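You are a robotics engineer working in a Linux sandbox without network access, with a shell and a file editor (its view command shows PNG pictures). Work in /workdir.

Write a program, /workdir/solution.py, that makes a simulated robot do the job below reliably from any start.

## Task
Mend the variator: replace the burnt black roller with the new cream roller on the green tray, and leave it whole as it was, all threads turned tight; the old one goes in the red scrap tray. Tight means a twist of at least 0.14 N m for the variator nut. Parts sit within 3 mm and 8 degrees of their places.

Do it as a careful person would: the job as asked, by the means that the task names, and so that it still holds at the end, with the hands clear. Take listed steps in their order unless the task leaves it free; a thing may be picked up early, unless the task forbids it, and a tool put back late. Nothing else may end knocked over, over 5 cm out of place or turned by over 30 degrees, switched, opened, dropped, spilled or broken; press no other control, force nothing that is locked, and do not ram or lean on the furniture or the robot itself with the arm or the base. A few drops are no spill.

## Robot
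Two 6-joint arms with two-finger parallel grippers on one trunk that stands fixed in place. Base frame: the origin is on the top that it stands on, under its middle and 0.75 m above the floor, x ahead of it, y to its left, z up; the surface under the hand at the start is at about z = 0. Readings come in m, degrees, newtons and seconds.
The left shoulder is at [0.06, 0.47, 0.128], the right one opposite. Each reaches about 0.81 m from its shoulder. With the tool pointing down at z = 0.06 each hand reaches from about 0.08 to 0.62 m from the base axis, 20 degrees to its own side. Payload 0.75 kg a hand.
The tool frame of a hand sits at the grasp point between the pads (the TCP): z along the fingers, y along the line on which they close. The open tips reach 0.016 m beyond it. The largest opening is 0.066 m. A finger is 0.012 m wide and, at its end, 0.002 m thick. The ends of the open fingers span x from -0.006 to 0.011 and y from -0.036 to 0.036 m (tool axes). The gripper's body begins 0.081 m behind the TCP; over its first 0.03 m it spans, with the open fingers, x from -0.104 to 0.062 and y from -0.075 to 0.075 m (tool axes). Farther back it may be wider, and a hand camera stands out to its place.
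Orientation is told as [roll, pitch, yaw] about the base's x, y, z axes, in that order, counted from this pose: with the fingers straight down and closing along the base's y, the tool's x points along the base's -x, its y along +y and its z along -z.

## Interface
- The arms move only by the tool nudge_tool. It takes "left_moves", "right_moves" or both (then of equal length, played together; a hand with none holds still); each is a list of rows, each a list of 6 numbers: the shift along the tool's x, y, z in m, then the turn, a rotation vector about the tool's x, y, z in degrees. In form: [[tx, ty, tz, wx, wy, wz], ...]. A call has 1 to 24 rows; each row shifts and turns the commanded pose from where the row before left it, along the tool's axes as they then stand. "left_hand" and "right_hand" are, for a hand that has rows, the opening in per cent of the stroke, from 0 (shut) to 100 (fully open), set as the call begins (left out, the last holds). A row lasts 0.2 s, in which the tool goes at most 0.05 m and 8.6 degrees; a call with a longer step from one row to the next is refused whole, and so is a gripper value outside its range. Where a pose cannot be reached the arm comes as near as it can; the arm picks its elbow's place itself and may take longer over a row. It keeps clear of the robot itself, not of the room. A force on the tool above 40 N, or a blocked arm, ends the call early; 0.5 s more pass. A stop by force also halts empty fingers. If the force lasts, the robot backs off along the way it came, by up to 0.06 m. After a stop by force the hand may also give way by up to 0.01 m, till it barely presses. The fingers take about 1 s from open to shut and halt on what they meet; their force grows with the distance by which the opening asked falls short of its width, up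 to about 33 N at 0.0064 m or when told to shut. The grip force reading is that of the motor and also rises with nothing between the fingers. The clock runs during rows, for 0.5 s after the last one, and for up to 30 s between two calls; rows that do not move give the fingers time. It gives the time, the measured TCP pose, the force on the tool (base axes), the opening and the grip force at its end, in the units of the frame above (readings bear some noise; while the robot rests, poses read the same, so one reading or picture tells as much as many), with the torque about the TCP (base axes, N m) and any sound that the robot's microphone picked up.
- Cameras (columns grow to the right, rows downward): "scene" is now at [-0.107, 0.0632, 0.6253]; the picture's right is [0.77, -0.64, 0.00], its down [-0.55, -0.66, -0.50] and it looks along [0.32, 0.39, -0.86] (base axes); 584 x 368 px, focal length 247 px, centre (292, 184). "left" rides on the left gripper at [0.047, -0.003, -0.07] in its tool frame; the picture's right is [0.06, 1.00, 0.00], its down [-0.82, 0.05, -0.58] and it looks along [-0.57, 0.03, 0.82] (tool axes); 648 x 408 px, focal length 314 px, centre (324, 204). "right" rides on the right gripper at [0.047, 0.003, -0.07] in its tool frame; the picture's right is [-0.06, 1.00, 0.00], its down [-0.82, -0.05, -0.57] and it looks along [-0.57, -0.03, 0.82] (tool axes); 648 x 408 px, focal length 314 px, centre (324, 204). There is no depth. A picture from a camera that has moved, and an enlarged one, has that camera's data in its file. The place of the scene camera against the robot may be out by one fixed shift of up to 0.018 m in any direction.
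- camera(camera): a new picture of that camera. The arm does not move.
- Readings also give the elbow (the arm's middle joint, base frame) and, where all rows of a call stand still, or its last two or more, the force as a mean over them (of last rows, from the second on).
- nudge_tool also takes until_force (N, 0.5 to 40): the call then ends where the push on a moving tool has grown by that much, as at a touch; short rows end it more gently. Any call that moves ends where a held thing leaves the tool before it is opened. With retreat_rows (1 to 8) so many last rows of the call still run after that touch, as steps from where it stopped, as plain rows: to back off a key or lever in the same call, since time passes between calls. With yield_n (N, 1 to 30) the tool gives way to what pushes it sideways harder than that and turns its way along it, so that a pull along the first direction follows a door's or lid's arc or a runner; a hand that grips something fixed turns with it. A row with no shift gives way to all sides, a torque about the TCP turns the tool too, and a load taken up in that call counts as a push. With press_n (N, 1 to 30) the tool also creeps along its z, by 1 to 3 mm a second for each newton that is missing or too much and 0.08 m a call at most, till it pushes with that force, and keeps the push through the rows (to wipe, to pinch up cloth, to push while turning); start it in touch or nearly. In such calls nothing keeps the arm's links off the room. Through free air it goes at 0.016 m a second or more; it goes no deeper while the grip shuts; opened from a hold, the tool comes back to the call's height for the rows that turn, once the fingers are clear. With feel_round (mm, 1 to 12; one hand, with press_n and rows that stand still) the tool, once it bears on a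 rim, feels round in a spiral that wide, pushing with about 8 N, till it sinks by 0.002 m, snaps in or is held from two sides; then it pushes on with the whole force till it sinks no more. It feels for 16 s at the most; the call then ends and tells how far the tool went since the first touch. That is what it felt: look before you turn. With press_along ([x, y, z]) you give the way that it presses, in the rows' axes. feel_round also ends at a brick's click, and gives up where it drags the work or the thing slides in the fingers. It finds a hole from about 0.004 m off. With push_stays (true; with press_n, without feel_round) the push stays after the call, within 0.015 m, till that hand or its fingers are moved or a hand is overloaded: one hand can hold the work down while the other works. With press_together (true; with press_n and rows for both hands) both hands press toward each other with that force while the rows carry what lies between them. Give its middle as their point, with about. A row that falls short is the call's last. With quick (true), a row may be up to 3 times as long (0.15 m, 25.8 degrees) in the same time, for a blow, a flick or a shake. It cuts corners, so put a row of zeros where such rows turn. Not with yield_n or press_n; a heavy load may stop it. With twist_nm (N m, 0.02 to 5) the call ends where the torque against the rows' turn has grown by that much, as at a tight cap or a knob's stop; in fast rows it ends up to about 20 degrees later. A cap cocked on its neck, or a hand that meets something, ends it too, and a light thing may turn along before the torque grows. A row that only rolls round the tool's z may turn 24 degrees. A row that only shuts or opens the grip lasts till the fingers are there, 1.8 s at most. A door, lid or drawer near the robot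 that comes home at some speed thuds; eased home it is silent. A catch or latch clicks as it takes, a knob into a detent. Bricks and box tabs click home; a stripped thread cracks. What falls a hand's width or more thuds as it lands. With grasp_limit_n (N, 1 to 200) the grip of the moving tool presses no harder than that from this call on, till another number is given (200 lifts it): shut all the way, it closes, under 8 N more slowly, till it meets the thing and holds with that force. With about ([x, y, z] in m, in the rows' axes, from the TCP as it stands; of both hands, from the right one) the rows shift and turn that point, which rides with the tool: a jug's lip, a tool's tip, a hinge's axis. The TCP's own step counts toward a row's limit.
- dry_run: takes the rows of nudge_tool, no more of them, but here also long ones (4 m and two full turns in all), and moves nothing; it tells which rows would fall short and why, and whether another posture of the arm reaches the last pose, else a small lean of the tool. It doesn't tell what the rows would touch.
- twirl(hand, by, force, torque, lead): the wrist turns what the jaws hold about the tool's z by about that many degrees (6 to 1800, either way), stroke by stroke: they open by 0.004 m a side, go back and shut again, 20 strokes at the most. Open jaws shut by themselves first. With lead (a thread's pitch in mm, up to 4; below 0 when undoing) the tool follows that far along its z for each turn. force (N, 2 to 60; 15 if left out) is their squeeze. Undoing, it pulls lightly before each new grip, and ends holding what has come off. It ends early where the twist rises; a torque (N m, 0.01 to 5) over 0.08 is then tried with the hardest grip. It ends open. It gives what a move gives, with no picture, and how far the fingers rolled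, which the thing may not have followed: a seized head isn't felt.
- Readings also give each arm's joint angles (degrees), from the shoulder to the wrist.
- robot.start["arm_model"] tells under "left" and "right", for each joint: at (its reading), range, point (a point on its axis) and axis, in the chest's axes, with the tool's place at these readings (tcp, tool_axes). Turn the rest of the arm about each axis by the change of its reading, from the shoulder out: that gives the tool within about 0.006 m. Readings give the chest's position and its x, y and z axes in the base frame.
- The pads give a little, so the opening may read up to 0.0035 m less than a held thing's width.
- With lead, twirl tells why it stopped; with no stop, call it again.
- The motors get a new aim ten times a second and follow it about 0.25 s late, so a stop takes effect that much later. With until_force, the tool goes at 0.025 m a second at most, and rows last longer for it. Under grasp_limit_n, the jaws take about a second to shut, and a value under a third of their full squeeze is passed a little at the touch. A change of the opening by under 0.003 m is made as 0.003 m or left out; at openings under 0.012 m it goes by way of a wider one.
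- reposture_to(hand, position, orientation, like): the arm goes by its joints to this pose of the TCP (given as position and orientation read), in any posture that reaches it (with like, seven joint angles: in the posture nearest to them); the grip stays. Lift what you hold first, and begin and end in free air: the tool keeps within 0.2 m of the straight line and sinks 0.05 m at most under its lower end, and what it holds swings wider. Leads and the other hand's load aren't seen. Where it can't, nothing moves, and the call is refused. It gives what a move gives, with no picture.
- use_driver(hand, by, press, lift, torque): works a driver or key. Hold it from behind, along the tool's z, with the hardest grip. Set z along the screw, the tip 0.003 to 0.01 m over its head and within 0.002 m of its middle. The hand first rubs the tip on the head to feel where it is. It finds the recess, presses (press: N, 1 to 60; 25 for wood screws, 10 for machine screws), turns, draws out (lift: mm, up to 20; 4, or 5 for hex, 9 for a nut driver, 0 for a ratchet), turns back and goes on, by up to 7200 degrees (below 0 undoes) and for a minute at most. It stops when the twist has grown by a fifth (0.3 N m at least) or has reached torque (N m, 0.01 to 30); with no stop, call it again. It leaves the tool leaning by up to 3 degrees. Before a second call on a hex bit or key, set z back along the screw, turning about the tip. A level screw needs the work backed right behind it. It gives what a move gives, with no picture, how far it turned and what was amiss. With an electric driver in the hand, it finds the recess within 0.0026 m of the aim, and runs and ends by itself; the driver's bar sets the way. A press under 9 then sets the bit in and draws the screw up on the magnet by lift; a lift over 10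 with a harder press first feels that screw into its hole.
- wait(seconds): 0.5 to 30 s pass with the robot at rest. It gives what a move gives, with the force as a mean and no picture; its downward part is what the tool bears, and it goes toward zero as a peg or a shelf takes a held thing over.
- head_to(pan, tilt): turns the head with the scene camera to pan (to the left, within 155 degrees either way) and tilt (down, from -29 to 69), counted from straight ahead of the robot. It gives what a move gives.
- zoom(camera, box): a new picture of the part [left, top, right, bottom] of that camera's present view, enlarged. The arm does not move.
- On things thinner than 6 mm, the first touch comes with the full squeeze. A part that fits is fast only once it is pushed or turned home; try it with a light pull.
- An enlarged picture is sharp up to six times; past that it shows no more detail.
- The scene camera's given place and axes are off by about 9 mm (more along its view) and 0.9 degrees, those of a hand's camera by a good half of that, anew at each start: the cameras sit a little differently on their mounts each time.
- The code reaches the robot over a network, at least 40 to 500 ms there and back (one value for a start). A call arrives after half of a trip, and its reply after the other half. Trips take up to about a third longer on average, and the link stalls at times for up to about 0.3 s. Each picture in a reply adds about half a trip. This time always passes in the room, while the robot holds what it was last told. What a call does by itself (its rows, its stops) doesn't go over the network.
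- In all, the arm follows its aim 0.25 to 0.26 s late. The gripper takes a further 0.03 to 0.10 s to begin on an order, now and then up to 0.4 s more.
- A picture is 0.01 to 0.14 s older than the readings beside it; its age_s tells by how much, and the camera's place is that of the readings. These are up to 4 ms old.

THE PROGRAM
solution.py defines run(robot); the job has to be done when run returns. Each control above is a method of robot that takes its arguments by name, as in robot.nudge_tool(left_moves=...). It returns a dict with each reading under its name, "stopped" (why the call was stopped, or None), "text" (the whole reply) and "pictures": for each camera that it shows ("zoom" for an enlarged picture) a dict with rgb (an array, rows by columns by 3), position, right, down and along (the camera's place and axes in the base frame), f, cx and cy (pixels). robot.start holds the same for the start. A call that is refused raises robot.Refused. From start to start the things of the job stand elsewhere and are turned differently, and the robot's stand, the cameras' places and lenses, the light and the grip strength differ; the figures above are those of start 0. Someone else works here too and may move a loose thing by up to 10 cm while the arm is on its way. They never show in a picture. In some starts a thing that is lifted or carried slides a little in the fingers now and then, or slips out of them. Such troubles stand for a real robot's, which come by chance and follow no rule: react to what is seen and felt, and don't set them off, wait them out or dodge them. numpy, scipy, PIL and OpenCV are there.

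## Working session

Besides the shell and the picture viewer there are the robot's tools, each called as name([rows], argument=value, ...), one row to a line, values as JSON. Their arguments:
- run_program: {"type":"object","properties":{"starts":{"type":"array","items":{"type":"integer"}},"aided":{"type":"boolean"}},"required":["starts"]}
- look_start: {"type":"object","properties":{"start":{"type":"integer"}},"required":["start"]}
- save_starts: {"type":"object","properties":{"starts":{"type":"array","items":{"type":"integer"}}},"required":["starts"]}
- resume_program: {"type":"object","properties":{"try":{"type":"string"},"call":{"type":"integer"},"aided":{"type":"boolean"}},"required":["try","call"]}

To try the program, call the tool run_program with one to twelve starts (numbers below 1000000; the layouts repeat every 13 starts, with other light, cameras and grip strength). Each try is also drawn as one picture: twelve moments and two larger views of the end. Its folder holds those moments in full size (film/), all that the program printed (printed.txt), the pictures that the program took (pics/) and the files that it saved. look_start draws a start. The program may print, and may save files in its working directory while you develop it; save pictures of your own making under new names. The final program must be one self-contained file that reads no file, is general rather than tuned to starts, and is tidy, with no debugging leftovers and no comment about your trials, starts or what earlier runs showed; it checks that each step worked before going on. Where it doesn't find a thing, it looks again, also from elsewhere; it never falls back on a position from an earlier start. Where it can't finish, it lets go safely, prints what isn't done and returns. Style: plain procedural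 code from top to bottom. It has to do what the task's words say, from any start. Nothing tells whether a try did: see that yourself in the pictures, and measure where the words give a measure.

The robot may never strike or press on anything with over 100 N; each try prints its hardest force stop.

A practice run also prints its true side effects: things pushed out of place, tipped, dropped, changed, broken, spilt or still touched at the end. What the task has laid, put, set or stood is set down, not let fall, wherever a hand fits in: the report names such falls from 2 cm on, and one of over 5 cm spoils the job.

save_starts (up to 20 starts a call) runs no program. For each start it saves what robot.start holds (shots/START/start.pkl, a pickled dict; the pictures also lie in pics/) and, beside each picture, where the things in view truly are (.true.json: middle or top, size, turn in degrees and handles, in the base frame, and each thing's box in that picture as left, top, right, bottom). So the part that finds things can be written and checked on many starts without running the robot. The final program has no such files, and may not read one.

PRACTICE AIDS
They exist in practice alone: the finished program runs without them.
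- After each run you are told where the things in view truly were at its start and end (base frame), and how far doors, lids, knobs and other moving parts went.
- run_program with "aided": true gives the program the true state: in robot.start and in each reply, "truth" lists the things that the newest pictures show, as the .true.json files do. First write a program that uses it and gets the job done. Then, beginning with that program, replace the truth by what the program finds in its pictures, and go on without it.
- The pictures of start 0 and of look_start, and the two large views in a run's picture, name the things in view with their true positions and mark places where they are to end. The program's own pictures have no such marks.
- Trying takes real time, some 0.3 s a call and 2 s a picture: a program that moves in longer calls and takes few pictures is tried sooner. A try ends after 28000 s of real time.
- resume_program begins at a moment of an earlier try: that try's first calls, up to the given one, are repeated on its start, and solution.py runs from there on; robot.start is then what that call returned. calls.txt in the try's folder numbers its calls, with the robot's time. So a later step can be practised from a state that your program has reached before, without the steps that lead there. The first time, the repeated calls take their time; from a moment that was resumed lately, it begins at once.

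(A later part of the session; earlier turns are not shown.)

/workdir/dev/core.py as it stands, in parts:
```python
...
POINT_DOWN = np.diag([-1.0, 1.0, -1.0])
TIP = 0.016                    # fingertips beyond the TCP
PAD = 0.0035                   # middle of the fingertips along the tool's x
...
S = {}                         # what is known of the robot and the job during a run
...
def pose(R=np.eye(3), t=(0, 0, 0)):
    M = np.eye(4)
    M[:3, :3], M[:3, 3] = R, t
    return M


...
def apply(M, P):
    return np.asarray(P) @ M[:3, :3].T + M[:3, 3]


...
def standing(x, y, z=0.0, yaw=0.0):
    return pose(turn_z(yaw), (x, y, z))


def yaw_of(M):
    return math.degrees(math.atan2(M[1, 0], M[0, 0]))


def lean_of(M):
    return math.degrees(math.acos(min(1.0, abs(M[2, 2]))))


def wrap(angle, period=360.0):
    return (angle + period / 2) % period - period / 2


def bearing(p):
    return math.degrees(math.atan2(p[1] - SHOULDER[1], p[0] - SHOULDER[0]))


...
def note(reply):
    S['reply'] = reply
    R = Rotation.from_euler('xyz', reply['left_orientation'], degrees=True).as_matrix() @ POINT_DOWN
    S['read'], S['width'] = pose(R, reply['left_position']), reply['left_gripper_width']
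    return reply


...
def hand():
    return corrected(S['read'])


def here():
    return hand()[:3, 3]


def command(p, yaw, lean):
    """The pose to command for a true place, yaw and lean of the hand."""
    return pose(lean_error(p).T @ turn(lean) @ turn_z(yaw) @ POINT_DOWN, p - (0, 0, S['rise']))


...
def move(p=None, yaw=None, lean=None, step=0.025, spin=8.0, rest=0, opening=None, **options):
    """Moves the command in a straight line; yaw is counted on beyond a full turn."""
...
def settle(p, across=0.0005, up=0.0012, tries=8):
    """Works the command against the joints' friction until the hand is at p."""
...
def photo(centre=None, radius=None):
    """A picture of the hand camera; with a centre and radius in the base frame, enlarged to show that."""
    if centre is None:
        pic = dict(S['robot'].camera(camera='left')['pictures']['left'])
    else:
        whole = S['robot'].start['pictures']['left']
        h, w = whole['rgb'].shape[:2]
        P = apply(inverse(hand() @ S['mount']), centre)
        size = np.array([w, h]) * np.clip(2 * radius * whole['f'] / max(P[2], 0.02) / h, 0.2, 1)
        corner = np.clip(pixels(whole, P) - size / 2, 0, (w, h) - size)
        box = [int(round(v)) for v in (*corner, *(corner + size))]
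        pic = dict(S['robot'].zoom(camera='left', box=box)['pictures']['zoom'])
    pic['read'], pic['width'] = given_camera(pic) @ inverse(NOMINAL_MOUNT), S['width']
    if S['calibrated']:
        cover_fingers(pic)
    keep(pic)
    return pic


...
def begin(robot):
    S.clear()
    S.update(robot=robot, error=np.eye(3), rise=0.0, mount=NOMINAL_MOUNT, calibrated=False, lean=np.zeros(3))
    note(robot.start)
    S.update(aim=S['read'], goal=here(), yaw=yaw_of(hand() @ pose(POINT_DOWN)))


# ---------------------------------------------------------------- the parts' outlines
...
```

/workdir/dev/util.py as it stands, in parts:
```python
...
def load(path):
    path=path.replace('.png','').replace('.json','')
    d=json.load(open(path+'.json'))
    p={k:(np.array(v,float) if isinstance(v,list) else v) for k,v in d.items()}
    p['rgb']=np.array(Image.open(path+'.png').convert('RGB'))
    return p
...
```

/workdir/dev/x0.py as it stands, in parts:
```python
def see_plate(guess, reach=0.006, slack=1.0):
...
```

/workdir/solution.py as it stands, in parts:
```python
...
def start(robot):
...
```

```bash
cd /workdir; cat dev/dbg.py dev/x0.py dev/x2.py; cat dev/L; cat dev/vis.py dev/util.py dev/mont.py
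```

```text
# ---- development helpers
import pickle, time
LOGF = open('log.txt', 'w')
KEPT = []
def say(*a):
    print(*a, file=LOGF, flush=True)
def mm(v):
    return np.round(np.asarray(v) * 1000, 1).tolist()
def extra(r):
    return [l for l in r['text'].split('\n') if not l.startswith(('left_', 'right_', 'chest', 'head', 'clock', 'left joints'))]
def log(r):
    say('  t=%.1f' % r['clock'], 'at', mm(here()), 'slack', mm(S['goal'] - here()), 'yaw %.1f/%.1f' % (S['yaw'], wrap(yaw_of(hand() @ pose(POINT_DOWN)) - S['yaw'])), 'lean %.1f' % lean_of(hand()), 'F', r['left_wrist_force'], 'Tz', r['left_wrist_torque'][2], 'w', r['left_gripper_width'], r['left_grip_force'], *extra(r))
def keep(pic):
    pic['index'] = len(KEPT)
    KEPT.append(dict({k: v for k, v in pic.items() if k != 'covered'}, state={k: S[k] for k in ('error', 'rise', 'mount')}, clock=S['reply']['clock']))
    say('  PIC', pic['index'])
def dump():
    pickle.dump(KEPT, open('kept.pkl', 'wb'))
    pickle.dump({k: v for k, v in S.items() if k not in ('robot', 'reply')}, open('state.pkl', 'wb'))
def truth(name, r=None):
    r = r or S['reply']
    for t in r.get('truth', []):
        if t['name'] == name:
            return t
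def parts(r=None):
    r = r or S['reply']
    say('   TRUTH', *['%s %s %s %s;' % (t['name'].replace('variator ', '').split(' on ')[0], mm(t['centre']), t['yaw'], t['tilt']) for t in r.get('truth', []) if any(k in t['name'] for k in ('variator', 'roller', 'ramp', 'collar'))])
def see_plate(guess, reach=0.006, slack=1.0):
    pic = photo(apply(guess, (0, 0, PLATE_TOP)), PLATE_R * 0.85)
    M, q = fit_plate(pic, guess, reach, slack)
    level_by(pic, M)
    N, qn = fit_nut_on_shaft(pic, M)
    V = camera_of(pic) @ M
    say('plate', mm(V[:3, 3]), yaw_of(V), q, 'nut', mm((inverse(M) @ N)[:3, 3]), qn, 'err', np.round(Rotation.from_matrix(S['error']).as_rotvec(True), 2), mm(S['rise']))
    return V, camera_of(pic) @ N

def start(robot):
    begin(robot)
    x, y = truth('variator nut')['centre'][:2]
    b = bearing((x, y))
    move((x, y, 0.2), b - 30)
    move((x, y, 0.135), b - 60)
    pics = [photo()]
    move(yaw=b - 120, opening=0.04, rest=2)
    pics.append(photo())
    S['mount'], q = fit_mount(pics); S['calibrated'] = True
    say('mount', mm(S['mount'][:3, 3] - NOMINAL_MOUNT[:3, 3]), q)
    V = standing(x, y)
    V, N = see_plate(V, 0.015)
    move((*V[:2, 3], 0.125)); 
    V, N = see_plate(V)
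    return V, N

def run(robot):
    try:
        V, N = start(robot)
        b = bearing(V[:2, 3])
        yaw0 = b - 120 + wrap(yaw_of(N) + 90 - (b - 120), 60)
        move((*V[:2, 3], 0.112), yaw0, opening=0.036)
        p = np.array([*V[:2, 3], 0.0785 + TIP])
        move(p + (0, 0, 0.002), step=0.008)
        for k in range(12):
            V, N = see_plate(V)
            p[:2] = V[:2, 3]; settle(p)
            move(here(), opening=0, rest=4); parts()
            p[2] += 0.002 * 240 / 360
            move(S['goal'] + (0, 0, 0.002 * 240 / 360), yaw=yaw0 + 240, spin=20); parts()
            z = here()[2]
            free = move(S['goal'] + (0, 0, 0.012), step=0.001, until_force=3); parts()
            if free:
                photo(here(), 0.03)
                break
            move(here(), opening=0.036, rest=2)
            move(yaw=yaw0, spin=20)
        move(S['goal'] + (0, 0, 0.04))
        photo(); photo(here(), 0.03); parts()
    finally:
        dump()
#!/bin/bash
sed 's/cream roller[^;]*;//g; s/burnt black roller[^;]*;//g; s/ramp plate[^;]*;//; s/spacer collar[^;]*;//' $1/log.txt | grep -v '^  PIC' | cut -c1-${2:-200}
import numpy as np, cv2, pickle
from scipy.spatial.transform import Rotation as Rot
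from scipy.optimize import least_squares
from PIL import Image
from lib0 import rmat, rpy

def pose(R, t):
    M = np.eye(4); M[:3, :3] = R; M[:3, 3] = t; return M
def delta(x):
    return pose(Rot.from_rotvec(x[3:6]).as_matrix(), x[:3])
def inv(M):
    return pose(M[:3, :3].T, -M[:3, :3].T @ M[:3, 3])
def apply(M, P):
    return P @ M[:3, :3].T + M[:3, 3]
def campose(pic):
    R = np.stack([pic['right'], pic['down'], pic['along']], 1)
    return pose(Rot.from_matrix(R).as_matrix(), pic['position'])
def pix(pic, Pc):
    return pic['f'] * Pc[..., :2] / Pc[..., 2:3] + (pic['cx'], pic['cy'])
def ring(r, z, n, c=(0, 0), a0=0, a1=2 * np.pi):
    a = a0 + (np.arange(n) + .5) / n * (a1 - a0)
    P = np.c_[c[0] + r * np.cos(a), c[1] + r * np.sin(a), np.full(n, z)]
    return np.stack([P, np.c_[-np.sin(a), np.cos(a), np.zeros(n)]], 1)
def line(a, b, n):
    a, b = np.array(a, float), np.array(b, float)
    P = a + (np.arange(n)[:, None] + .5) / n * (b - a)
    return np.stack([P, np.tile((b - a) / np.linalg.norm(b - a), (n, 1))], 1)
def image(pic):
    if 'img' not in pic:
        pic['img'] = cv2.GaussianBlur(np.sqrt(pic['rgb'].astype(np.float32) + 8) * 20, (0, 0), 0.7)
    return pic['img']
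def look(img, uv):
    uv = (uv - .5).astype(np.float32)
    return cv2.remap(img, uv[..., 0], uv[..., 1], cv2.INTER_LINEAR, borderMode=cv2.BORDER_REPLICATE)
def trace(pic, M, E):
    uv = pix(pic, apply(M, E[:, 0]))
    t = pix(pic, apply(M, E[:, 0] + 1e-4 * E[:, 1])) - uv
    t /= np.linalg.norm(t, axis=1, keepdims=True) + 1e-12
    return uv, np.c_[t[:, 1], -t[:, 0]]
def profiles(pic, uv, n, reach):
    s = np.arange(-reach - 1, reach + 1.01, 0.5)
    t = np.c_[-n[:, 1], n[:, 0]]
    pr = sum(look(image(pic), uv[:, None] + s[None, :, None] * n[:, None] + k * t[:, None]) for k in (-1.5, 0, 1.5)) / 3
    return s[1:-1], pr[:, 2:] - pr[:, :-2]
def hits(pic, uv, n, reach, sign=None):
    s, d = profiles(pic, uv, n, reach)
    g = np.linalg.norm(d, axis=2)
    if sign is not None:
        g = g * (sign[:, None] * d.sum(2) >= 0)
    peak = (g[:, 1:-1] >= g[:, :-2]) & (g[:, 1:-1] > g[:, 2:])
    sc = peak * np.minimum(g[:, 1:-1], 14 + 0.1 * g[:, 1:-1]) * np.exp(-.5 * (s[1:-1] / (0.7 * reach)) ** 2)
    k = sc.argmax(1) + 1; i = np.arange(len(k))
    a, b, c = g[i, k - 1], g[i, k], g[i, k + 1]
    off = s[k] + 0.25 * (a - c) / np.minimum(a - 2 * b + c, -1e-6)
    h, w = pic['rgb'].shape[:2]
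    ok = (sc.max(1) > 0) & (uv > 3).all(1) & (uv < (w - 3, h - 3)).all(1)
    return uv + np.clip(off, -reach, reach)[:, None] * n, np.where(ok, np.clip((b - 2.5) / 8, 0, 1), 0)
def draw(pic, uvs, scale=1, cols=((0,255,0),(255,0,0),(0,255,255),(255,255,0))):
    im = cv2.resize(pic['rgb'], None, fx=scale, fy=scale, interpolation=cv2.INTER_CUBIC)
    for k, uv in enumerate(uvs):
        for u, v in uv:
            if abs(u) < 3000 and abs(v) < 3000:
                cv2.circle(im, (int(round(u * scale * 16 - 8)), int(round(v * scale * 16 - 8))), 10, cols[k % len(cols)], -1, cv2.LINE_AA, 4)
    return im
def sheet(ims, cols, out='pics/m.png', scale=1):
    h = max(i.shape[0] for i in ims); w = max(i.shape[1] for i in ims)
    rows = (len(ims) + cols - 1) // cols
    M = np.zeros((h * rows, w * cols, 3), np.uint8)
    for k, i in enumerate(ims): M[k // cols * h:k // cols * h + i.shape[0], k % cols * w:k % cols * w + i.shape[1]] = i
    if scale != 1: M = cv2.resize(M, None, fx=scale, fy=scale, interpolation=cv2.INTER_AREA)
    Image.fromarray(M).save(out)
def shift_search(pic, uv, n, rng, step=1.0, wt=None):
    img = image(pic)
    gx = cv2.Sobel(img, cv2.CV_32F, 1, 0) / 8; gy = cv2.Sobel(img, cv2.CV_32F, 0, 1) / 8
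    s = np.arange(-rng, rng + .1, step)
    D = np.stack(np.meshgrid(s, s), -1).reshape(-1, 2)
    Q = uv[None] + D[:, None]
    g = np.linalg.norm(look(gx, Q) * n[None, :, :1] + look(gy, Q) * n[None, :, 1:], axis=2)
    h, w = img.shape[:2]
    ok = (Q > 1).all(2) & (Q < (w - 1, h - 1)).all(2)
    sc = (np.minimum(g, 10) * ok * (1 if wt is None else wt)).mean(1)
    return D[sc.argmax()], sc.max()
import json, numpy as np, cv2
from PIL import Image
def load(path):
    path=path.replace('.png','').replace('.json','')
    d=json.load(open(path+'.json'))
    p={k:(np.array(v,float) if isinstance(v,list) else v) for k,v in d.items()}
    p['rgb']=np.array(Image.open(path+'.png').convert('RGB'))
    return p
def proj(pic, P):
    d = np.asarray(P) - pic['position']
    z = d @ pic['along']
    return np.stack([pic['cx'] + pic['f'] * (d @ pic['right']) / z, pic['cy'] + pic['f'] * (d @ pic['down']) / z], -1)
def circ(c,r,z,n=90):
    a=np.linspace(0,2*np.pi,n,endpoint=False)
    return np.c_[c[0]+r*np.cos(a),c[1]+r*np.sin(a),np.full(n,z)]
def dots(im,uv,col,s=1):
    for u,v in uv:
        if abs(u)<5000 and abs(v)<5000: cv2.circle(im,(int(round((u+.0)*s*16-8)),int(round((v+.0)*s*16-8))),12,col,-1,cv2.LINE_AA,4)
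import sys, numpy as np
from PIL import Image, ImageDraw
def mont(files, out, cols=2, scale=1.0, crop=None):
    ims=[Image.open(f).convert('RGB') for f in files]
    if crop: ims=[i.crop(crop) for i in ims]
    ims=[i.resize((int(i.width*scale),int(i.height*scale)),Image.LANCZOS) for i in ims]
    w=max(i.width for i in ims); h=max(i.height for i in ims)
    rows=(len(ims)+cols-1)//cols
    M=Image.new('RGB',(w*cols,h*rows))
    for k,(i,f) in enumerate(zip(ims,files)):
        ImageDraw.Draw(i).text((3,3),'/'.join(f.replace('/pics','').split('/')[-2:]),fill=(255,255,0))
        M.paste(i,(k%cols*w,k//cols*h))
    M.save(out)
if __name__=='__main__':
    mont(sys.argv[4:],sys.argv[1],int(sys.argv[2]),float(sys.argv[3]))
```

View /workdir/start0/pics/000_scene.png

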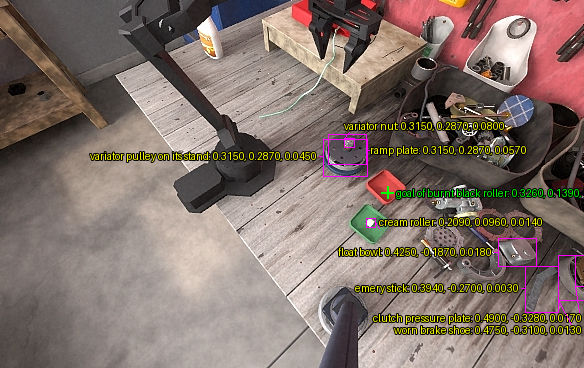

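```bash
cd /workdir; ls runs/008_start0 runs/008_start0/pics | head -60; tail -30 runs/008_start0/calls.txt | cut -c1-200; dev/L runs/008_start0 | tail -22; cat shots/0/pics/*scene*.true.json | head -c 3000
```

```text
runs/008_start0:
calls.txt
film
film.png
kept.pkl
log.txt
pics
printed.txt
solution.py
state.pkl

runs/008_start0/pics:
000_left.json
000_left.png
000_right.json
000_right.png
000_scene.json
000_scene.png
003_left.json
003_left.png
006_left.json
006_left.png
007_zoom.json
007_zoom.png
009_zoom.json
009_zoom.png
013_zoom.json
013_zoom.png
024_zoom.json
024_zoom.png
042_zoom.json
042_zoom.png
050_zoom.json
050_zoom.png
060_zoom.json
060_zoom.png
071_zoom.json
071_zoom.png
082_zoom.json
082_zoom.png
099_zoom.json
099_zoom.png
115_zoom.json
115_zoom.png
131_zoom.json
131_zoom.png
142_zoom.json
142_zoom.png
153_zoom.json
153_zoom.png
167_left.json
167_left.png
168_zoom.json
168_zoom.png
110 172.6 s nudge_tool
111 174.5 s nudge_tool
112 177.8 s nudge_tool
113 179.4 s nudge_tool
114 180.9 s nudge_tool
115 184.4 s nudge_tool
116 184.8 s zoom
117 186.2 s nudge_tool
118 187.3 s nudge_tool
119 188.3 s nudge_tool
120 190.1 s nudge_tool
121 193.4 s nudge_tool
122 195.3 s nudge_tool
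123 196.7 s nudge_tool
124 200.1 s nudge_tool
125 200.4 s zoom
126 201.9 s nudge_tool
127 202.9 s nudge_tool
128 203.9 s nudge_tool
129 205.0 s nudge_tool
130 206.1 s nudge_tool
131 207.2 s nudge_tool
132 209.1 s nudge_tool
133 212.4 s nudge_tool
134 214.0 s nudge_tool
135 215.4 s nudge_tool
136 218.9 s nudge_tool
137 220.1 s nudge_tool
138 220.4 s camera
139 220.9 s zoom
   TRUTH pulley [315.0, 287.0, 45.0] -69.0 0;    nut [314.0, 287.0, 91.0] 51.0 0;
  t=195.3 at [316.5, 288.9, 108.9] slack [-0.3, -0.1, 12.5] yaw 80.4/0.2 lean 0.2 F [2.2, -0.8, 0.1] Tz 0.03 w 0.0211 32.9 stopped in row 5 (left hand): the force on the tool changed by as much as was
   TRUTH pulley [315.0, 287.0, 45.0] -69.0 0;    nut [315.0, 287.0, 92.0] 52.0 0;
  t=196.7 at [315.9, 289.3, 108.0] slack [0.6, -0.4, 0.9] yaw 80.6/-0.0 lean 0.3 F [2.0, -1.5, 0.8] Tz -0.01 w 0.0359 0.0
  t=200.1 at [315.1, 288.9, 107.1] slack [1.4, 0.0, 1.8] yaw -159.6/0.4 lean 0.2 F [1.4, -1.5, 0.2] Tz -0.01 w 0.0359 0.1
plate [316.4, 289.0, -0.0] -9.660958824984098 0.7252328217919193 nut [-0.8, -0.3, 96.0] 0.8103448275862069 err [-1.61 -0.7   0.  ] -0.3
  t=201.9 at [315.0, 289.1, 107.3] slack [2.7, -0.1, 3.0] yaw -159.6/-0.1 lean 0.3 F [-0.4, -0.1, -0.8] Tz 0.0 w 0.0359 0.0
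  t=202.9 at [316.4, 289.6, 109.2] slack [2.6, -0.6, 2.4] yaw -159.6/0.0 lean 0.2 F [-1.2, 0.4, -1.1] Tz 0.0 w 0.0359 0.0
  t=203.9 at [316.6, 289.6, 109.4] slack [2.5, -1.2, 2.2] yaw -159.6/0.0 lean 0.2 F [-0.6, 0.0, -1.4] Tz 0.02 w 0.0359 0.1
  t=205.0 at [316.7, 289.5, 109.6] slack [2.2, -1.6, 1.9] yaw -159.6/0.0 lean 0.2 F [-0.2, 0.4, -0.9] Tz 0.01 w 0.0359 0.1
  t=206.1 at [316.8, 289.4, 109.7] slack [1.9, -1.9, 1.5] yaw -159.6/0.0 lean 0.2 F [-0.9, -0.1, -1.1] Tz -0.03 w 0.0359 0.1
  t=207.2 at [316.3, 288.7, 109.8] slack [2.1, -1.5, 1.0] yaw -159.6/0.0 lean 0.2 F [0.1, 0.7, 0.7] Tz -0.04 w 0.0359 0.2
  t=209.1 at [316.2, 288.7, 109.8] slack [0.1, 0.0, 0.0] yaw -159.6/0.0 lean 0.2 F [1.7, -2.2, 1.6] Tz -0.01 w 0.0211 32.8
   TRUTH pulley [315.0, 287.0, 45.0] -69.0 0;    nut [314.0, 287.0, 91.0] 51.0 0;
  t=212.4 at [316.3, 289.1, 109.8] slack [0.0, -0.4, 1.3] yaw 80.4/-0.2 lean 0.1 F [3.0, -1.1, 1.0] Tz -0.01 w 0.0211 32.9
   TRUTH pulley [315.0, 287.0, 45.0] -69.0 0;    nut [314.0, 287.0, 91.0] -69.0 0;
  t=214.0 at [316.3, 289.2, 109.9] slack [0.0, -0.5, 13.2] yaw 80.4/0.0 lean 0.1 F [1.2, -0.2, 0.2] Tz 0.02 w 0.0211 33.4 stopped in row 4 (left hand): the force on the tool changed by as much as was 
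   TRUTH pulley [315.0, 287.0, 45.0] -69.0 0;    nut [314.0, 287.0, 91.0] -69.0 0;
  t=215.4 at [316.4, 289.2, 109.8] slack [-0.1, 0.0, 0.1] yaw 80.4/0.0 lean 0.1 F [1.0, -0.5, 0.1] Tz 0.0 w 0.0359 0.1
  t=218.9 at [314.9, 288.9, 109.1] slack [1.4, 0.3, 0.8] yaw -159.6/0.2 lean 0.1 F [0.4, 0.5, 0.0] Tz -0.03 w 0.0359 0.0
  t=220.1 at [313.8, 290.2, 144.1] slack [2.5, -1.0, 5.8] yaw -159.6/-0.1 lean 0.8 F [0.5, -1.1, -1.6] Tz -0.01 w 0.0359 0.1
   TRUTH pulley [315.0, 287.0, 45.0] -69.0 0;    nut [314.0, 287.0, 91.0] -69.0 0;
{"time_s": 0.0, "things": [{"name": "variator pulley on its stand", "centre": [0.315, 0.287, 0.045], "size": [0.128, 0.128, 0.089], "yaw": -69.0, "tilt": 0, "foot_top_z": [0.0, 0.089], "box": [323, 139, 367, 176]}, {"name": "cream roller", "centre": [0.209, 0.096, 0.014], "size": [0.02, 0.02, 0.015], "yaw": -172.0, "tilt": 90, "foot_top_z": [0.004, 0.024], "box": [366, 218, 375, 227]}, {"name": "ramp plate", "centre": [0.315, 0.287, 0.057], "size": [0.108, 0.108, 0.014], "yaw": -69.0, "tilt": 0, "foot_top_z": [0.05, 0.064], "box": [328, 134, 366, 164]}, {"name": "spacer collar", "centre": [0.315, 0.287, 0.069], "size": [0.025, 0.025, 0.009], "yaw": -69.0, "tilt": 0, "foot_top_z": [0.064, 0.073]}, {"name": "variator nut", "centre": [0.315, 0.287, 0.08], "size": [0.027, 0.027, 0.013], "yaw": -69.0, "tilt": 0, "foot_top_z": [0.074, 0.087], "box": [344, 138, 354, 147]}, {"name": "scrap", "top": [0.326, 0.139, 0.004], "size": [0.078, 0.078], "yaw": -93.0}, {"name": "clutch pressure plate", "centre": [0.49, -0.328, 0.017], "size": [0.102, 0.102, 0.025], "yaw": -80.0, "tilt": 12, "foot_top_z": [-0.009, 0.043], "box": [575, 255, 584, 286]}, {"name": "cardboard scrap", "centre": [0.53, -0.541, 0.001], "size": [0.058, 0.052, 0.002], "yaw": -90.0, "tilt": 0, "foot_top_z":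 [0.0, 0.003]}, {"name": "blue flat screwdriver", "centre": [0.545, -0.361, 0.009], "size": [0.18, 0.02, 0.02], "yaw": 93.0, "tilt": 23, "foot_top_z": [-0.004, 0.022]}, {"name": "worn brake shoe", "centre": [0.475, -0.31, 0.013], "size": [0.104, 0.062, 0.025], "yaw": 38.0, "tilt": 0, "foot_top_z": [0.0, 0.025], "box": [558, 255, 584, 300]}, {"name": "emery stick", "centre": [0.394, -0.27, 0.003], "size": [0.137, 0.035, 0.006], "yaw": 8.0, "tilt": 0, "foot_top_z": [0.0, 0.006], "box": [525, 266, 558, 312]}, {"name": "gear lever", "centre": [0.629, -0.365, 0.026], "size": [0.1, 0.08, 0.018], "yaw": -88.0, "tilt": 22, "foot_top_z": [-0.005, 0.056]}, {"name": "primary gear", "centre": [0.666, -0.446, 0.059], "size": [0.108, 0.108, 0.024], "yaw": -12.0, "tilt": 31, "foot_top_z": [0.011, 0.106]}, {"name": "starter motor", "centre": [0.661, -0.363, 0.036], "size": [0.084, 0.038, 0.038], "yaw": -117.0, "tilt": 30, "foot_top_z": [-0.002, 0.073]}, {"name": "clutch plate", "centre": [0.618, -0.29, 0.039], "size": [0.096, 0.096, 0.002], "yaw": -72.0, "tilt": 3, "foot_top_z": [0.036, 0.043]}, {"name": "float bowl", "centre": [0.425, -0.187, 0.018], "size": [0.06, 0.065, 0.035], "yaw": -120.0, "tilt": 0, "foot_top_z": [0.0, 0.035], "box": [498, 238, 536, 266]}]}
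```

```bash
cd /workdir; cat > dev/dbg.py <<'EOF'

# ---- development helpers
import pickle, time, base64, zlib, copy, traceback
LOGF = open('log.txt', 'w')
KEPT = []
MARKS = {}
CALLS = [0]
class Counted:
    def __init__(self, robot):
        self._r = robot
        self.start, self.Refused = robot.start, robot.Refused
    def __getattr__(self, name):
        f = getattr(self._r, name)
        def g(*a, **k):
            CALLS[0] += 1
            r = f(*a, **k)
            if 'truth' in r: TRUTH[:] = r['truth']
            return r
        return g
TRUTH = []
def say(*a):
    print(*a, file=LOGF, flush=True)
def mm(v):
    return np.round(np.asarray(v) * 1000, 1).tolist()
def extra(r):
    return [l[:150] for l in r['text'].split('\n') if not l.startswith(('left_', 'right_', 'chest', 'head', 'clock', 'left joints'))]
def log(r):
    say('  #%d t=%.1f' % (CALLS[0], r['clock']), 'at', mm(here()), 'slack', mm(S['goal'] - here()), 'yaw %.1f/%.1f' % (S['yaw'], wrap(yaw_of(hand() @ pose(POINT_DOWN)) - S['yaw'])), 'lean %.1f' % lean_of(hand()), 'F', r['left_wrist_force'], 'Tz', r['left_wrist_torque'][2], 'w', r['left_gripper_width'], r['left_grip_force'], *extra(r))
def keep(pic):
    pic['index'] = len(KEPT)
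    KEPT.append(dict({k: v for k, v in pic.items() if k != 'covered'}, state={k: S[k] for k in ('error', 'rise', 'mount')}, clock=S['reply']['clock'], truth=list(TRUTH), call=CALLS[0]))
    say('  PIC', pic['index'], '#%d' % CALLS[0])
def plain(v):
    if isinstance(v, dict):
        return {k: plain(x) for k, x in v.items() if not isinstance(k, tuple) and k != 'robot'}
    return v
def mark(name):
    MARKS[name] = (CALLS[0], copy.deepcopy(plain(S)))
    say('MARK', name, CALLS[0])
def dump():
    pickle.dump(KEPT, open('kept.pkl', 'wb'))
    pickle.dump(MARKS, open('marks.pkl', 'wb'))
def restore(robot):
    if not RESUME:
        return None
    name, CALLS[0], state = pickle.loads(zlib.decompress(base64.b64decode(RESUME)))
    S.clear(); S.update(state, robot=robot)
    TRUTH[:] = robot.start.get('truth', [])
    if 'left_position' in robot.start:
        note(robot.start)
    return name
def truth(name):
    for t in TRUTH:
        if t['name'] == name:
            return t
def parts(*keys):
    keys = keys or ('variator', 'roller', 'ramp', 'collar')
    say('   TRUTH', *['%s %s %s %s;' % (t['name'].replace('variator ', '').split(' on ')[0], mm(t['centre']), t['yaw'], t['tilt']) for t in TRUTH if any(k in t['name'] for k in keys)])
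EOF
cat > dev/mk.py <<'EOF'
"""mk.py files... [-r run mark]: builds solution.py"""
import sys, pickle, zlib, base64
a = sys.argv[1:]; res = None
if '-r' in a:
    i = a.index('-r'); run, name = a[i + 1:i + 3]; a = a[:i]
    n, st = pickle.load(open(f'/workdir/runs/{run}/marks.pkl', 'rb'))[name]
    res = base64.b64encode(zlib.compress(pickle.dumps((name, n, st)))).decode()
    print('resume', run, 'call', n, 'size', len(res))
src = ''.join(open(f'/workdir/dev/{f}.py').read() + '\n' for f in a)
open('/workdir/solution.py', 'w').write(src + f'\nRESUME = {res!r}\n')
EOF
cat > dev/L <<'EOF'
#!/bin/bash
cut -c1-${2:-200} /workdir/runs/$1/log.txt
EOF
python - <<'EOF'
import re,pickle,numpy as np,json,glob
s=open('/workdir/dev/core.py').read()
s=s.replace("""        whole = S['robot'].start['pictures']['left']
        h, w = whole['rgb'].shape[:2]
""","""        whole = S['lens']
        w, h = whole['size']
""")
s=s.replace("""    note(robot.start)
    S.update(aim""","""    note(robot.start)
    pic = robot.start['pictures']['left']
    S['lens'] = dict(f=pic['f'], cx=pic['cx'], cy=pic['cy'], size=pic['rgb'].shape[1::-1])
    S.update(aim""")
open('/workdir/dev/core.py','w').write(s)
import sys; sys.path.insert(0,'/workdir/dev')
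import core
st=pickle.load(open('/workdir/runs/008_start0/state.pkl','rb'))
j=json.load(open('/workdir/runs/008_start0/pics/000_left.json'))
st['lens']=dict(f=j['f'],cx=j['cx'],cy=j['cy'],size=(648,408))
core.S.update(st)
st['goal']=np.array([0.3163,0.2887,0.1098]); st['aim']=core.command(st['goal'],st['yaw'],st['lean'])
st['V']=core.standing(0.3164,0.289,0,-9.66)
print(st)
pickle.dump({'off':(132,st)},open('/workdir/runs/008_start0/marks.pkl','wb'))
for k in range(13):
    t={x['name']:x for x in json.load(open(glob.glob(f'/workdir/shots/{k}/pics/*scene*.true.json')[0]))['things']}
    v=t['variator pulley on its stand']; c=t['cream roller']; r=t['scrap']
    print(k,v['centre'][:2],v['yaw'],'r %.3f b %.0f'%(np.hypot(v['centre'][0]-.06,v['centre'][1]-.47),core.bearing(v['centre'])),c['centre'][:2],c['yaw'],r['top'][:2],r['yaw'])
EOF
head -3 runs/008_start0/calls.txt
```

```text
{'error': array([[ 9.99925210e-01,  1.68269424e-04, -1.22289396e-02],
       [ 1.75606376e-04,  9.99604727e-01,  2.81133251e-02],
       [ 1.22288364e-02, -2.81133700e-02,  9.99529937e-01]]), 'rise': np.float64(-0.00032493597094387927), 'mount': array([[ 6.35811687e-02, -8.13003931e-01, -5.78776333e-01,
         4.69659508e-02],
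       [ 9.97976624e-01,  5.16191594e-02,  3.71230464e-02,
        -3.50716384e-03],
       [-3.05234865e-04, -5.79965577e-01,  8.14640925e-01,
        -7.19888112e-02],
       [ 0.00000000e+00,  0.00000000e+00,  0.00000000e+00,
         1.00000000e+00]]), 'calibrated': True, 'lean': array([0., 0., 0.]), 'read': array([[ 0.93781894,  0.347116  , -0.00247419,  0.3138    ],
       [ 0.34690976, -0.93696327,  0.04187426,  0.2902    ],
       [ 0.012217  , -0.0401288 , -0.99911982,  0.1444    ],
       [ 0.        ,  0.        ,  0.        ,  1.        ]]), 'width': 0.0359, 'aim': array([[ 0.93730887,  0.34844369,  0.00625181,  0.3163    ],
       [ 0.34811763, -0.93697028,  0.03001368,  0.2887    ],
       [ 0.01631584, -0.02595572, -0.99952994,  0.11012494],
       [ 0.        ,  0.        ,  0.        ,  1.        ]]), 'goal': array([0.3163, 0.2887, 0.1098]), 'yaw': -159.61259671527304, 'lens': {'f': 314.4, 'cx': 324.0, 'cy': 204.0, 'size': (648, 408)}, 'V': array([[ 0.98582086,  0.16780119,  0.        ,  0.3164    ],
       [-0.16780119,  0.98582086, -0.        ,  0.289     ],
       [-0.        ,  0.        ,  1.        ,  0.        ],
       [ 0.        ,  0.        ,  0.        ,  1.        ]])}
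0 [0.315, 0.287] -69.0 r 0.314 b -36 [0.209, 0.096] -172.0 [0.326, 0.139] -93.0
1 [0.305, 0.31] -86.0 r 0.293 b -33 [0.207, 0.102] 156.0 [0.359, 0.154] -173.0
2 [0.29, 0.28] -89.0 r 0.298 b -40 [0.208, 0.126] -155.0 [0.351, 0.14] 97.0
3 [0.159, 0.274] -101.0 r 0.220 b -63 [0.204, 0.113] -159.0 [0.337, 0.14] -101.0
4 [0.253, 0.335] -36.0 r 0.236 b -35 [0.213, 0.112] 148.0 [0.352, 0.177] -77.0
5 [0.224, 0.309] -53.0 r 0.230 b -44 [0.223, 0.099] -163.0 [0.334, 0.145] -89.0
6 [0.265, 0.294] -80.0 r 0.270 b -41 [0.244, 0.13] -178.0 [0.358, 0.145] -78.0
7 [0.3, 0.346] -86.0 r 0.270 b -27 [0.225, 0.081] -166.0 [0.363, 0.151] -88.0
8 [0.138, 0.31] -72.0 r 0.178 b -64 [0.19, 0.104] 167.0 [0.334, 0.153] -82.0
9 [0.283, 0.322] -55.0 r 0.268 b -34 [0.231, 0.112] -166.0 [0.354, 0.161] -90.0
10 [0.18, 0.317] -77.0 r 0.194 b -52 [0.208, 0.111] -165.0 [0.325, 0.141] 177.0
11 [0.202, 0.303] -103.0 r 0.219 b -50 [0.23, 0.087] -168.0 [0.353, 0.156] -97.0
12 [0.208, 0.314] -40.0 r 0.215 b -47 [0.219, 0.117] -151.0 [0.357, 0.148] -80.0
1 2.7 s nudge_tool
2 4.3 s nudge_tool
3 4.6 s camera
```

```bash
cd /workdir; cat > dev/x3.py <<'EOF'
def park(spot, tips, high, carry):
    """tips: fingertip height above the thing's foot"""
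    move(here() + (0, 0, high - here()[2]), step=0.008); photo(); parts()
    move((*spot, high), yaw=S['yaw'] + bearing(spot) - bearing(here()))
    p = np.array([*spot, TIP + tips])
    move(p + (0, 0, 0.012)); photo()
    settle(p + (0, 0, 0.004), 0.002)
    move(S['goal'] - (0, 0, 0.012), step=0.002, until_force=6); parts()
    move(here(), opening=S['width'] + 0.012, rest=3); parts()
    move(here() + (0, 0, 0.04)); photo(); parts()
    move((*spot, 0.125))

def take(V, tips, size):
    b = bearing(V[:2, 3])
    move((*V[:2, 3], 0.125), b - 120, opening=size + 0.014)
    V, N = see_plate(V)
    p = np.array([*V[:2, 3], tips + TIP]) - (hand()[:3, 0] * PAD) * (1, 1, 0)
    move(p + (0, 0, 0.004), step=0.008)
    settle(p); photo()
    move(here(), opening=0, rest=5); parts()
    return V

def run(robot):
    robot = Counted(robot)
    try:
        restore(robot)
        V = S['V']
        park((0.30, 0.45), 0.0045, 0.135, 0)
        mark('nut parked')
        V = take(V, 0.066, 0.025)
        park((0.26, 0.42), 0.002, 0.125, 0)
        mark('collar parked')
        V = take(V, 0.0555, 0.026)
        S['V'] = V
        mark('plate held')
        park((0.16, 0.27), 0.0055, 0.122, 0)
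        mark('plate parked')
        b = bearing(V[:2, 3])
        for yaw, z in ((-120, 0.15), (-60, 0.125), (0, 0.125), (60, 0.125), (120, 0.11)):
            move((*V[:2, 3], z), b + yaw, opening=0.066, spin=20)
            photo(); photo(apply(V, (0, 0, 0.04)), 0.04); parts()
        mark('looked')
    finally:
        dump()
EOF
python dev/mk.py core dbg x0 x3 -r 008_start0 off
```

```text
resume 008_start0 call 132 size 1112
```

resume_program(try="008_start0", call=132, aided=true)

```text
start 0: the program crashed; ended at 282 s after 58 calls; force stops 0; side effects: none; picture: runs/009_start0/film.png
truly, at the start (base frame, m): variator pulley on its stand middle [0.315, 0.287, 0.045], turned -69.0 degrees; cream roller middle [0.209, 0.096, 0.014], turned -172.0 degrees; ramp plate middle [0.315, 0.287, 0.057], turned -69.0 degrees; spacer collar middle [0.315, 0.287, 0.069], turned -69.0 degrees; variator nut middle [0.315, 0.287, 0.08], turned -69.0 degrees; scrap top [0.326, 0.139, 0.004], turned -93.0 degrees; clutch pressure plate middle [0.49, -0.328, 0.017], turned -80.0 degrees; cardboard scrap middle [0.53, -0.541, 0.001], turned -90.0 degrees; blue flat screwdriver middle [0.545, -0.361, 0.009], turned 93.0 degrees; worn brake shoe middle [0.475, -0.31, 0.013], turned 38.0 degrees; emery stick middle [0.394, -0.27, 0.003], turned 8.0 degrees; gear lever middle [0.629, -0.365, 0.026], turned -88.0 degrees; primary gear middle [0.666, -0.446, 0.059], turned -12.0 degrees; starter motor middle [0.661, -0.363, 0.036], turned -117.0 degrees; clutch plate middle [0.618, -0.29, 0.039], turned -72.0 degrees; float bowl middle [0.425, -0.187, 0.018], turned -120.0 degrees
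truly, at the end (base frame, m): variator pulley on its stand middle [0.315, 0.287, 0.045], turned -69.0 degrees; cream roller middle [0.327, 0.254, 0.04], turned -69.0 degrees; cream roller middle [0.35, 0.281, 0.04], turned -9.0 degrees; cream roller middle [0.337, 0.314, 0.04], turned 51.0 degrees; cream roller middle [0.302, 0.32, 0.04], turned 111.0 degrees; cream roller middle [0.28, 0.293, 0.04], turned 171.0 degrees; cream roller middle [0.209, 0.096, 0.014], turned -172.0 degrees; ramp plate middle [0.16, 0.268, 0.007], turned -97.0 degrees; spacer collar middle [0.262, 0.421, 0.005], turned -51.0 degrees; variator nut middle [0.298, 0.449, 0.007], turned 82.0 degrees; burnt black roller middle [0.292, 0.259, 0.04], turned -129.0 degrees; scrap top [0.326, 0.139, 0.004], turned -93.0 degrees; red scrap tray middle [0.326, 0.139, 0.009], turned -93.0 degrees; steel brake shoe middle [0.517, 0.22, 0.051], turned 45.0 degrees; clutch pressure plate middle [0.49, -0.328, 0.017], turned -80.0 degrees; cardboard scrap middle [0.53, -0.541, 0.001], turned -90.0 degrees
Traceback (most recent call last):
  File "solution.py", line 556, in run
    move((*V[:2, 3], z), b + yaw, opening=0.066, spin=20)
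    ~~~~^^^^^^^^^^^^^^^^^^^^^^^^^^^^^^^^^^^^^^^^^^^^^^^^^
  File "solution.py", line 292, in move
    return play([command(p0 + (p - p0) * k, yaw0 + (yaw - yaw0) * k, lean0 + (lean - lean0) * k) for k in parts],
  File "solution.py", line 268, in play
    reply = note(S['robot'].nudge_tool(left_moves=rows, **options))
                 ~~~~~~~~~~~~~~~~~~~~~^^^^^^^^^^^^^^^^^^^^^^^^^^^^
  File "solution.py", line 446, in g
    r = f(*a, **k)
Refused: row 1 steps farther than a row can; nothing moved
```

```bash
cd /workdir; dev/L 009_start0 260; ls runs/009_start0/pics
```

```text
  #133 t=210.8 at [313.9, 290.5, 129.1] slack [2.3, -2.0, 5.9] yaw -159.6/0.1 lean 0.9 F [0.4, -0.7, -2.8] Tz -0.03 w 0.0211 32.8
  PIC 0 #134
   TRUTH pulley [315.0, 287.0, 45.0] -69.0 0; cream roller [209.0, 96.0, 14.0] -172.0 90; ramp plate [315.0, 287.0, 57.0] -69.0 0; spacer collar [315.0, 287.0, 69.0] -69.0 0; nut [312.0, 289.0, 110.0] 51.0 1;
  #135 t=213.5 at [300.2, 447.1, 134.2] slack [-0.2, 2.9, 0.8] yaw -129.1/0.0 lean 0.3 F [2.6, -0.2, -0.2] Tz 0.01 w 0.0211 33.2
  #136 t=215.3 at [300.1, 448.2, 35.7] slack [-0.1, 1.8, -3.2] yaw -129.1/-0.1 lean 0.7 F [0.4, 0.2, 1.0] Tz 0.03 w 0.0211 32.9
  PIC 1 #137
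  #138 t=216.9 at [300.6, 449.1, 28.0] slack [-0.7, 2.5, -3.3] yaw -129.1/0.0 lean 0.8 F [-0.1, -0.2, 0.7] Tz 0.03 w 0.0211 33.6
  #139 t=217.9 at [299.4, 449.8, 25.7] slack [-0.0, 2.6, -3.4] yaw -129.1/0.0 lean 0.8 F [-0.9, -0.1, 4.8] Tz -0.03 w 0.0211 33.2
  #140 t=219.3 at [298.8, 449.8, 25.1] slack [0.6, 2.6, -14.8] yaw -129.1/0.0 lean 0.7 F [-0.8, -0.1, 1.3] Tz -0.02 w 0.0211 33.0 stopped in row 3 (left hand): the force on the tool changed by as much as was asked; the commanded pose now lies on the row's line
   TRUTH pulley [315.0, 287.0, 45.0] -69.0 0; cream roller [302.0, 321.0, 40.0] 111.0 90; cream roller [209.0, 96.0, 14.0] -172.0 90; ramp plate [315.0, 287.0, 57.0] -69.0 0; nut [298.0, 449.0, 7.0] 82.0 0;
  #141 t=221.1 at [296.5, 451.9, 25.7] slack [2.3, -2.1, -0.6] yaw -129.1/0.1 lean 0.4 F [-2.1, 1.0, -0.1] Tz 0.03 w 0.0331 0.1
   TRUTH pulley [315.0, 287.0, 45.0] -69.0 0; cream roller [302.0, 321.0, 40.0] 111.0 90; cream roller [209.0, 96.0, 14.0] -172.0 90; ramp plate [315.0, 287.0, 57.0] -69.0 0; nut [298.0, 449.0, 7.0] 82.0 0;
  #142 t=222.3 at [293.7, 453.1, 60.4] slack [2.8, -1.2, 5.3] yaw -129.1/-0.1 lean 1.2 F [0.4, -0.5, -1.5] Tz -0.01 w 0.0331 0.0
  PIC 2 #143
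   TRUTH pulley [315.0, 287.0, 45.0] -69.0 0; cream roller [209.0, 96.0, 14.0] -172.0 90; ramp plate [315.0, 287.0, 57.0] -69.0 0; nut [298.0, 449.0, 7.0] 82.0 0;
  #144 t=224.2 at [297.1, 450.7, 119.6] slack [2.9, -0.7, 5.4] yaw -129.1/-0.0 lean 1.3 F [0.5, 0.8, -1.4] Tz -0.02 w 0.0331 0.0
MARK nut parked 144
  #145 t=226.4 at [314.8, 292.7, 121.8] slack [1.6, -3.7, 3.2] yaw -155.2/0.2 lean 0.7 F [-2.4, 1.2, 0.5] Tz -0.02 w 0.039 0.1
  PIC 3 #146
plate [316.5, 289.2, 0.0] -9.581449484147702 0.8943292954388786 nut [1.2, 2.0, 85.4] 0.21763009038464776 err [-1.62 -0.63  0.  ] -0.6
  #147 t=229.1 at [314.5, 290.1, 87.5] slack [-1.2, -2.4, -1.5] yaw -155.2/0.1 lean 0.4 F [0.2, 0.0, 0.8] Tz 0.01 w 0.039 0.1
  #148 t=230.1 at [314.0, 287.3, 83.1] slack [-1.8, -1.7, -0.9] yaw -155.2/0.1 lean 0.4 F [-0.5, 0.6, 2.0] Tz 0.03 w 0.039 0.1
  #149 t=231.2 at [312.8, 287.9, 81.9] slack [-1.2, -2.0, -0.5] yaw -155.2/0.1 lean 0.6 F [1.0, -0.4, 1.5] Tz 0.02 w 0.039 0.1
  #150 t=232.2 at [312.7, 288.0, 81.8] slack [-0.6, -2.3, -0.3] yaw -155.2/0.1 lean 0.6 F [-0.5, 0.8, 1.5] Tz 0.02 w 0.039 0.1
  #151 t=233.2 at [312.6, 288.2, 81.1] slack [0.0, -2.7, 0.5] yaw -155.2/0.1 lean 0.7 F [-1.2, 0.3, 0.0] Tz 0.0 w 0.039 0.0
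  #152 t=234.2 at [312.6, 288.2, 80.2] slack [0.7, -3.2, 2.0] yaw -155.2/0.1 lean 0.9 F [-1.8, 1.6, -0.2] Tz 0.01 w 0.039 0.0
  #153 t=235.3 at [313.3, 287.4, 81.2] slack [0.6, -2.8, 2.3] yaw -155.2/0.1 lean 0.7 F [-2.9, 1.5, 0.4] Tz 0.0 w 0.039 0.1
  PIC 4 #154
  #155 t=237.7 at [314.1, 286.9, 81.2] slack [-0.8, 0.5, 0.0] yaw -155.2/0.0 lean 0.3 F [1.1, -1.7, 8.2] Tz 0.03 w 0.0238 32.8
   TRUTH pulley [315.0, 287.0, 45.0] -69.0 0; cream roller [209.0, 96.0, 14.0] -172.0 90; ramp plate [315.0, 287.0, 57.0] -69.0 0; spacer collar [315.0, 287.0, 69.0] -69.0 0; nut [298.0, 449.0, 7.0] 82.0 0;
  #156 t=239.7 at [312.8, 289.5, 116.1] slack [1.3, -2.6, 8.9] yaw -155.2/0.0 lean 1.5 F [0.2, -0.4, -2.8] Tz 0.02 w 0.0238 33.4
  PIC 5 #157
   TRUTH pulley [315.0, 287.0, 45.0] -69.0 0; cream roller [209.0, 96.0, 14.0] -172.0 90; ramp plate [315.0, 287.0, 57.0] -69.0 0; spacer collar [313.0, 289.0, 104.0] -70.0 1; nut [298.0, 449.0, 7.0] 82.0 0;
  #158 t=242.2 at [262.0, 418.9, 124.5] slack [-2.0, 1.1, 0.5] yaw -133.7/-0.3 lean 0.6 F [2.1, -1.1, 0.6] Tz 0.02 w 0.0238 33.0
  #159 t=243.8 at [260.6, 419.8, 32.6] slack [-0.6, 0.2, -2.6] yaw -133.7/0.1 lean 0.2 F [0.8, -0.1, 0.1] Tz 0.04 w 0.0236 33.0
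  PIC 6 #160
  #161 t=245.3 at [259.4, 420.0, 24.6] slack [0.1, 0.2, -2.0] yaw -133.7/0.1 lean 0.2 F [1.0, 0.2, 1.8] Tz 0.05 w 0.0236 33.3
  #162 t=246.3 at [260.4, 419.9, 22.6] slack [-0.4, 0.3, -1.8] yaw -133.7/0.0 lean 0.1 F [-0.6, 1.0, 1.7] Tz 0.05 w 0.0236 32.8
  #163 t=248.1 at [261.3, 419.5, 16.7] slack [-1.3, 0.7, -7.9] yaw -133.7/0.1 lean 0.2 F [0.5, -0.1, 1.7] Tz -0.01 w 0.0236 33.1 stopped in row 5 (left hand): the force on the tool changed by as much as was asked; the commanded pose now lies on the row's line,
   TRUTH pulley [315.0, 287.0, 45.0] -69.0 0; cream roller [209.0, 96.0, 14.0] -172.0 90; ramp plate [315.0, 287.0, 57.0] -69.0 0; spacer collar [262.0, 421.0, 5.0] -51.0 0; nut [298.0, 449.0, 7.0] 82.0 0;
  #164 t=249.8 at [259.7, 419.7, 17.0] slack [1.6, -0.2, -0.3] yaw -133.6/-0.3 lean 0.3 F [0.2, 0.3, -1.0] Tz -0.01 w 0.0355 0.1
   TRUTH pulley [315.0, 287.0, 45.0] -69.0 0; cream roller [209.0, 96.0, 14.0] -172.0 90; ramp plate [315.0, 287.0, 57.0] -69.0 0; spacer collar [262.0, 421.0, 5.0] -51.0 0; nut [298.0, 449.0, 7.0] 82.0 0;
  #165 t=250.9 at [256.1, 421.6, 54.5] slack [3.6, -1.9, 2.5] yaw -133.6/-0.3 lean 1.0 F [0.1, -0.5, -1.9] Tz -0.03 w 0.0355 0.1
  PIC 7 #166
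   TRUTH pulley [315.0, 287.0, 45.0] -69.0 0; cream roller [209.0, 96.0, 14.0] -172.0 90; ramp plate [315.0, 287.0, 57.0] -69.0 0; spacer collar [262.0, 421.0, 5.0] -51.0 0; nut [298.0, 449.0, 7.0] 82.0 0;
  #167 t=253.0 at [257.1, 421.9, 121.4] slack [2.9, -1.9, 3.6] yaw -133.6/-0.0 lean 1.1 F [1.2, 0.0, -1.0] Tz -0.02 w 0.0355 0.1
MARK collar parked 167
  #168 t=255.0 at [312.1, 293.5, 123.7] slack [4.4, -4.3, 1.3] yaw -155.2/-0.1 lean 0.7 F [-1.5, 1.0, -0.4] Tz -0.01 w 0.0395 0.0
  PIC 8 #169
plate [316.4, 289.2, -0.0] -9.646266827566327 0.8901562160915799 nut [0.7, 1.3, 85.6] 0.16690785309364056 err [-1.67 -0.69  0.  ] -0.6
  #170 t=257.9 at [314.2, 289.1, 77.7] slack [-0.9, -1.3, -2.2] yaw -155.2/-0.2 lean 0.3 F [0.1, 0.5, 1.5] Tz 0.02 w 0.0395 0.1
  #171 t=258.9 at [313.1, 288.3, 73.5] slack [-0.7, -1.7, -2.3] yaw -155.2/-0.2 lean 0.4 F [0.2, 0.8, 1.3] Tz 0.0 w 0.0395 0.0
  #172 t=260.0 at [313.1, 287.9, 72.2] slack [-0.6, -1.8, -2.4] yaw -155.2/-0.2 lean 0.4 F [0.6, 0.8, 1.5] Tz 0.04 w 0.0395 0.0
  PIC 9 #173
  #174 t=262.5 at [313.1, 287.4, 71.6] slack [0.0, 0.5, 0.6] yaw -155.2/-0.3 lean 0.3 F [1.3, -2.2, 1.3] Tz 0.01 w 0.0274 32.8
   TRUTH pulley [315.0, 287.0, 45.0] -69.0 0; cream roller [209.0, 96.0, 14.0] -172.0 90; ramp plate [314.0, 287.0, 57.0] -70.0 0; spacer collar [262.0, 421.0, 5.0] -51.0 0; nut [298.0, 449.0, 7.0] 82.0 0;
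MARK plate held 174
  #175 t=264.8 at [309.9, 290.1, 113.0] slack [3.2, -2.7, 9.0] yaw -155.2/-0.4 lean 1.8 F [0.3, -0.3, -4.3] Tz 0.01 w 0.0274 33.2
  PIC 10 #176
   TRUTH pulley [315.0, 287.0, 45.0] -69.0 0; cream roller [327.0, 254.0, 40.0] -69.0 90; cream roller [280.0, 293.0, 40.0] 171.0 90; cream roller [209.0, 96.0, 14.0] -172.0 90; ramp plate [311.0, 290.0, 99.0] -70.0 2; spacer collar [262.0, 421.0, 5.0] -51.0 0
  #177 t=267.5 at [161.5, 271.8, 120.1] slack [-1.5, -1.8, 1.9] yaw -182.9/-0.1 lean 0.8 F [0.3, -1.8, -1.4] Tz -0.02 w 0.0274 33.7
  #178 t=269.1 at [161.2, 271.6, 36.2] slack [-1.2, -1.6, -2.7] yaw -182.9/-0.1 lean 0.2 F [0.1, 0.4, 0.1] Tz 0.01 w 0.0274 33.2
  PIC 11 #179
  #180 t=270.6 at [160.5, 271.0, 28.2] slack [-1.6, -2.4, -2.1] yaw -182.9/-0.0 lean 0.2 F [0.1, 0.2, 0.2] Tz -0.01 w 0.0274 32.4
  #181 t=271.7 at [159.1, 269.9, 26.2] slack [-0.6, -2.2, -2.0] yaw -182.9/-0.1 lean 0.2 F [0.9, -0.8, 0.4] Tz 0.03 w 0.0274 32.8
  #182 t=273.4 at [159.4, 269.3, 21.4] slack [-0.9, -1.6, -9.2] yaw -182.9/0.1 lean 0.1 F [0.7, 1.7, 0.4] Tz 0.04 w 0.0274 33.1 stopped in row 5 (left hand): the force on the tool changed by as much as was asked; the commanded pose now lies on the row's line, 
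   TRUTH pulley [315.0, 287.0, 45.0] -69.0 0; cream roller [209.0, 96.0, 14.0] -172.0 90; ramp plate [160.0, 268.0, 7.0] -97.0 0; nut [298.0, 449.0, 7.0] 82.0 0;
  #183 t=275.1 at [159.1, 269.8, 21.4] slack [0.3, -0.5, 0.0] yaw -182.8/0.1 lean 0.2 F [0.2, -1.8, -1.4] Tz 0.04 w 0.0393 0.1
   TRUTH pulley [315.0, 287.0, 45.0] -69.0 0; cream roller [209.0, 96.0, 14.0] -172.0 90; ramp plate [160.0, 268.0, 7.0] -97.0 0; nut [298.0, 449.0, 7.0] 82.0 0;
  #184 t=276.3 at [157.0, 274.1, 58.0] slack [2.1, -4.3, 3.4] yaw -182.8/-0.1 lean 1.1 F [0.5, 0.0, -1.8] Tz -0.02 w 0.0393 0.1
  PIC 12 #185
   TRUTH pulley [315.0, 287.0, 45.0] -69.0 0; cream roller [209.0, 96.0, 14.0] -172.0 90; ramp plate [160.0, 268.0, 7.0] -97.0 0; nut [298.0, 449.0, 7.0] 82.0 0;
  #186 t=278.3 at [158.0, 272.6, 119.4] slack [2.0, -2.6, 5.6] yaw -182.8/-0.4 lean 1.2 F [-0.1, -0.7, -1.3] Tz 0.01 w 0.0393 0.0
MARK plate parked 186
  #187 t=280.5 at [312.5, 289.0, 148.5] slack [3.9, 0.2, 1.5] yaw -155.2/-0.6 lean 0.4 F [-1.8, 1.4, -1.2] Tz 0.0 w 0.0659 0.1
  PIC 13 #188
  PIC 14 #189
   TRUTH pulley [315.0, 287.0, 45.0] -69.0 0; cream roller [327.0, 254.0, 40.0] -69.0 90; cream roller [350.0, 281.0, 40.0] -9.0 89; cream roller [337.0, 314.0, 40.0] 51.0 89; cream roller [302.0, 320.0, 40.0] 111.0 90; cream roller [280.0, 293.0, 40.0] 171.0 
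164_left.json
164_left.png
167_left.json
167_left.png
174_left.json
174_left.png
177_zoom.json
177_zoom.png
186_left.json
186_left.png
189_left.json
189_left.png
192_left.json
192_left.png
199_left.json
199_left.png
202_zoom.json
202_zoom.png
206_left.json
206_left.png
210_left.json
210_left.png
213_left.json
213_left.png
219_left.json
219_left.png
223_left.json
223_left.png
224_zoom.json
224_zoom.png
```

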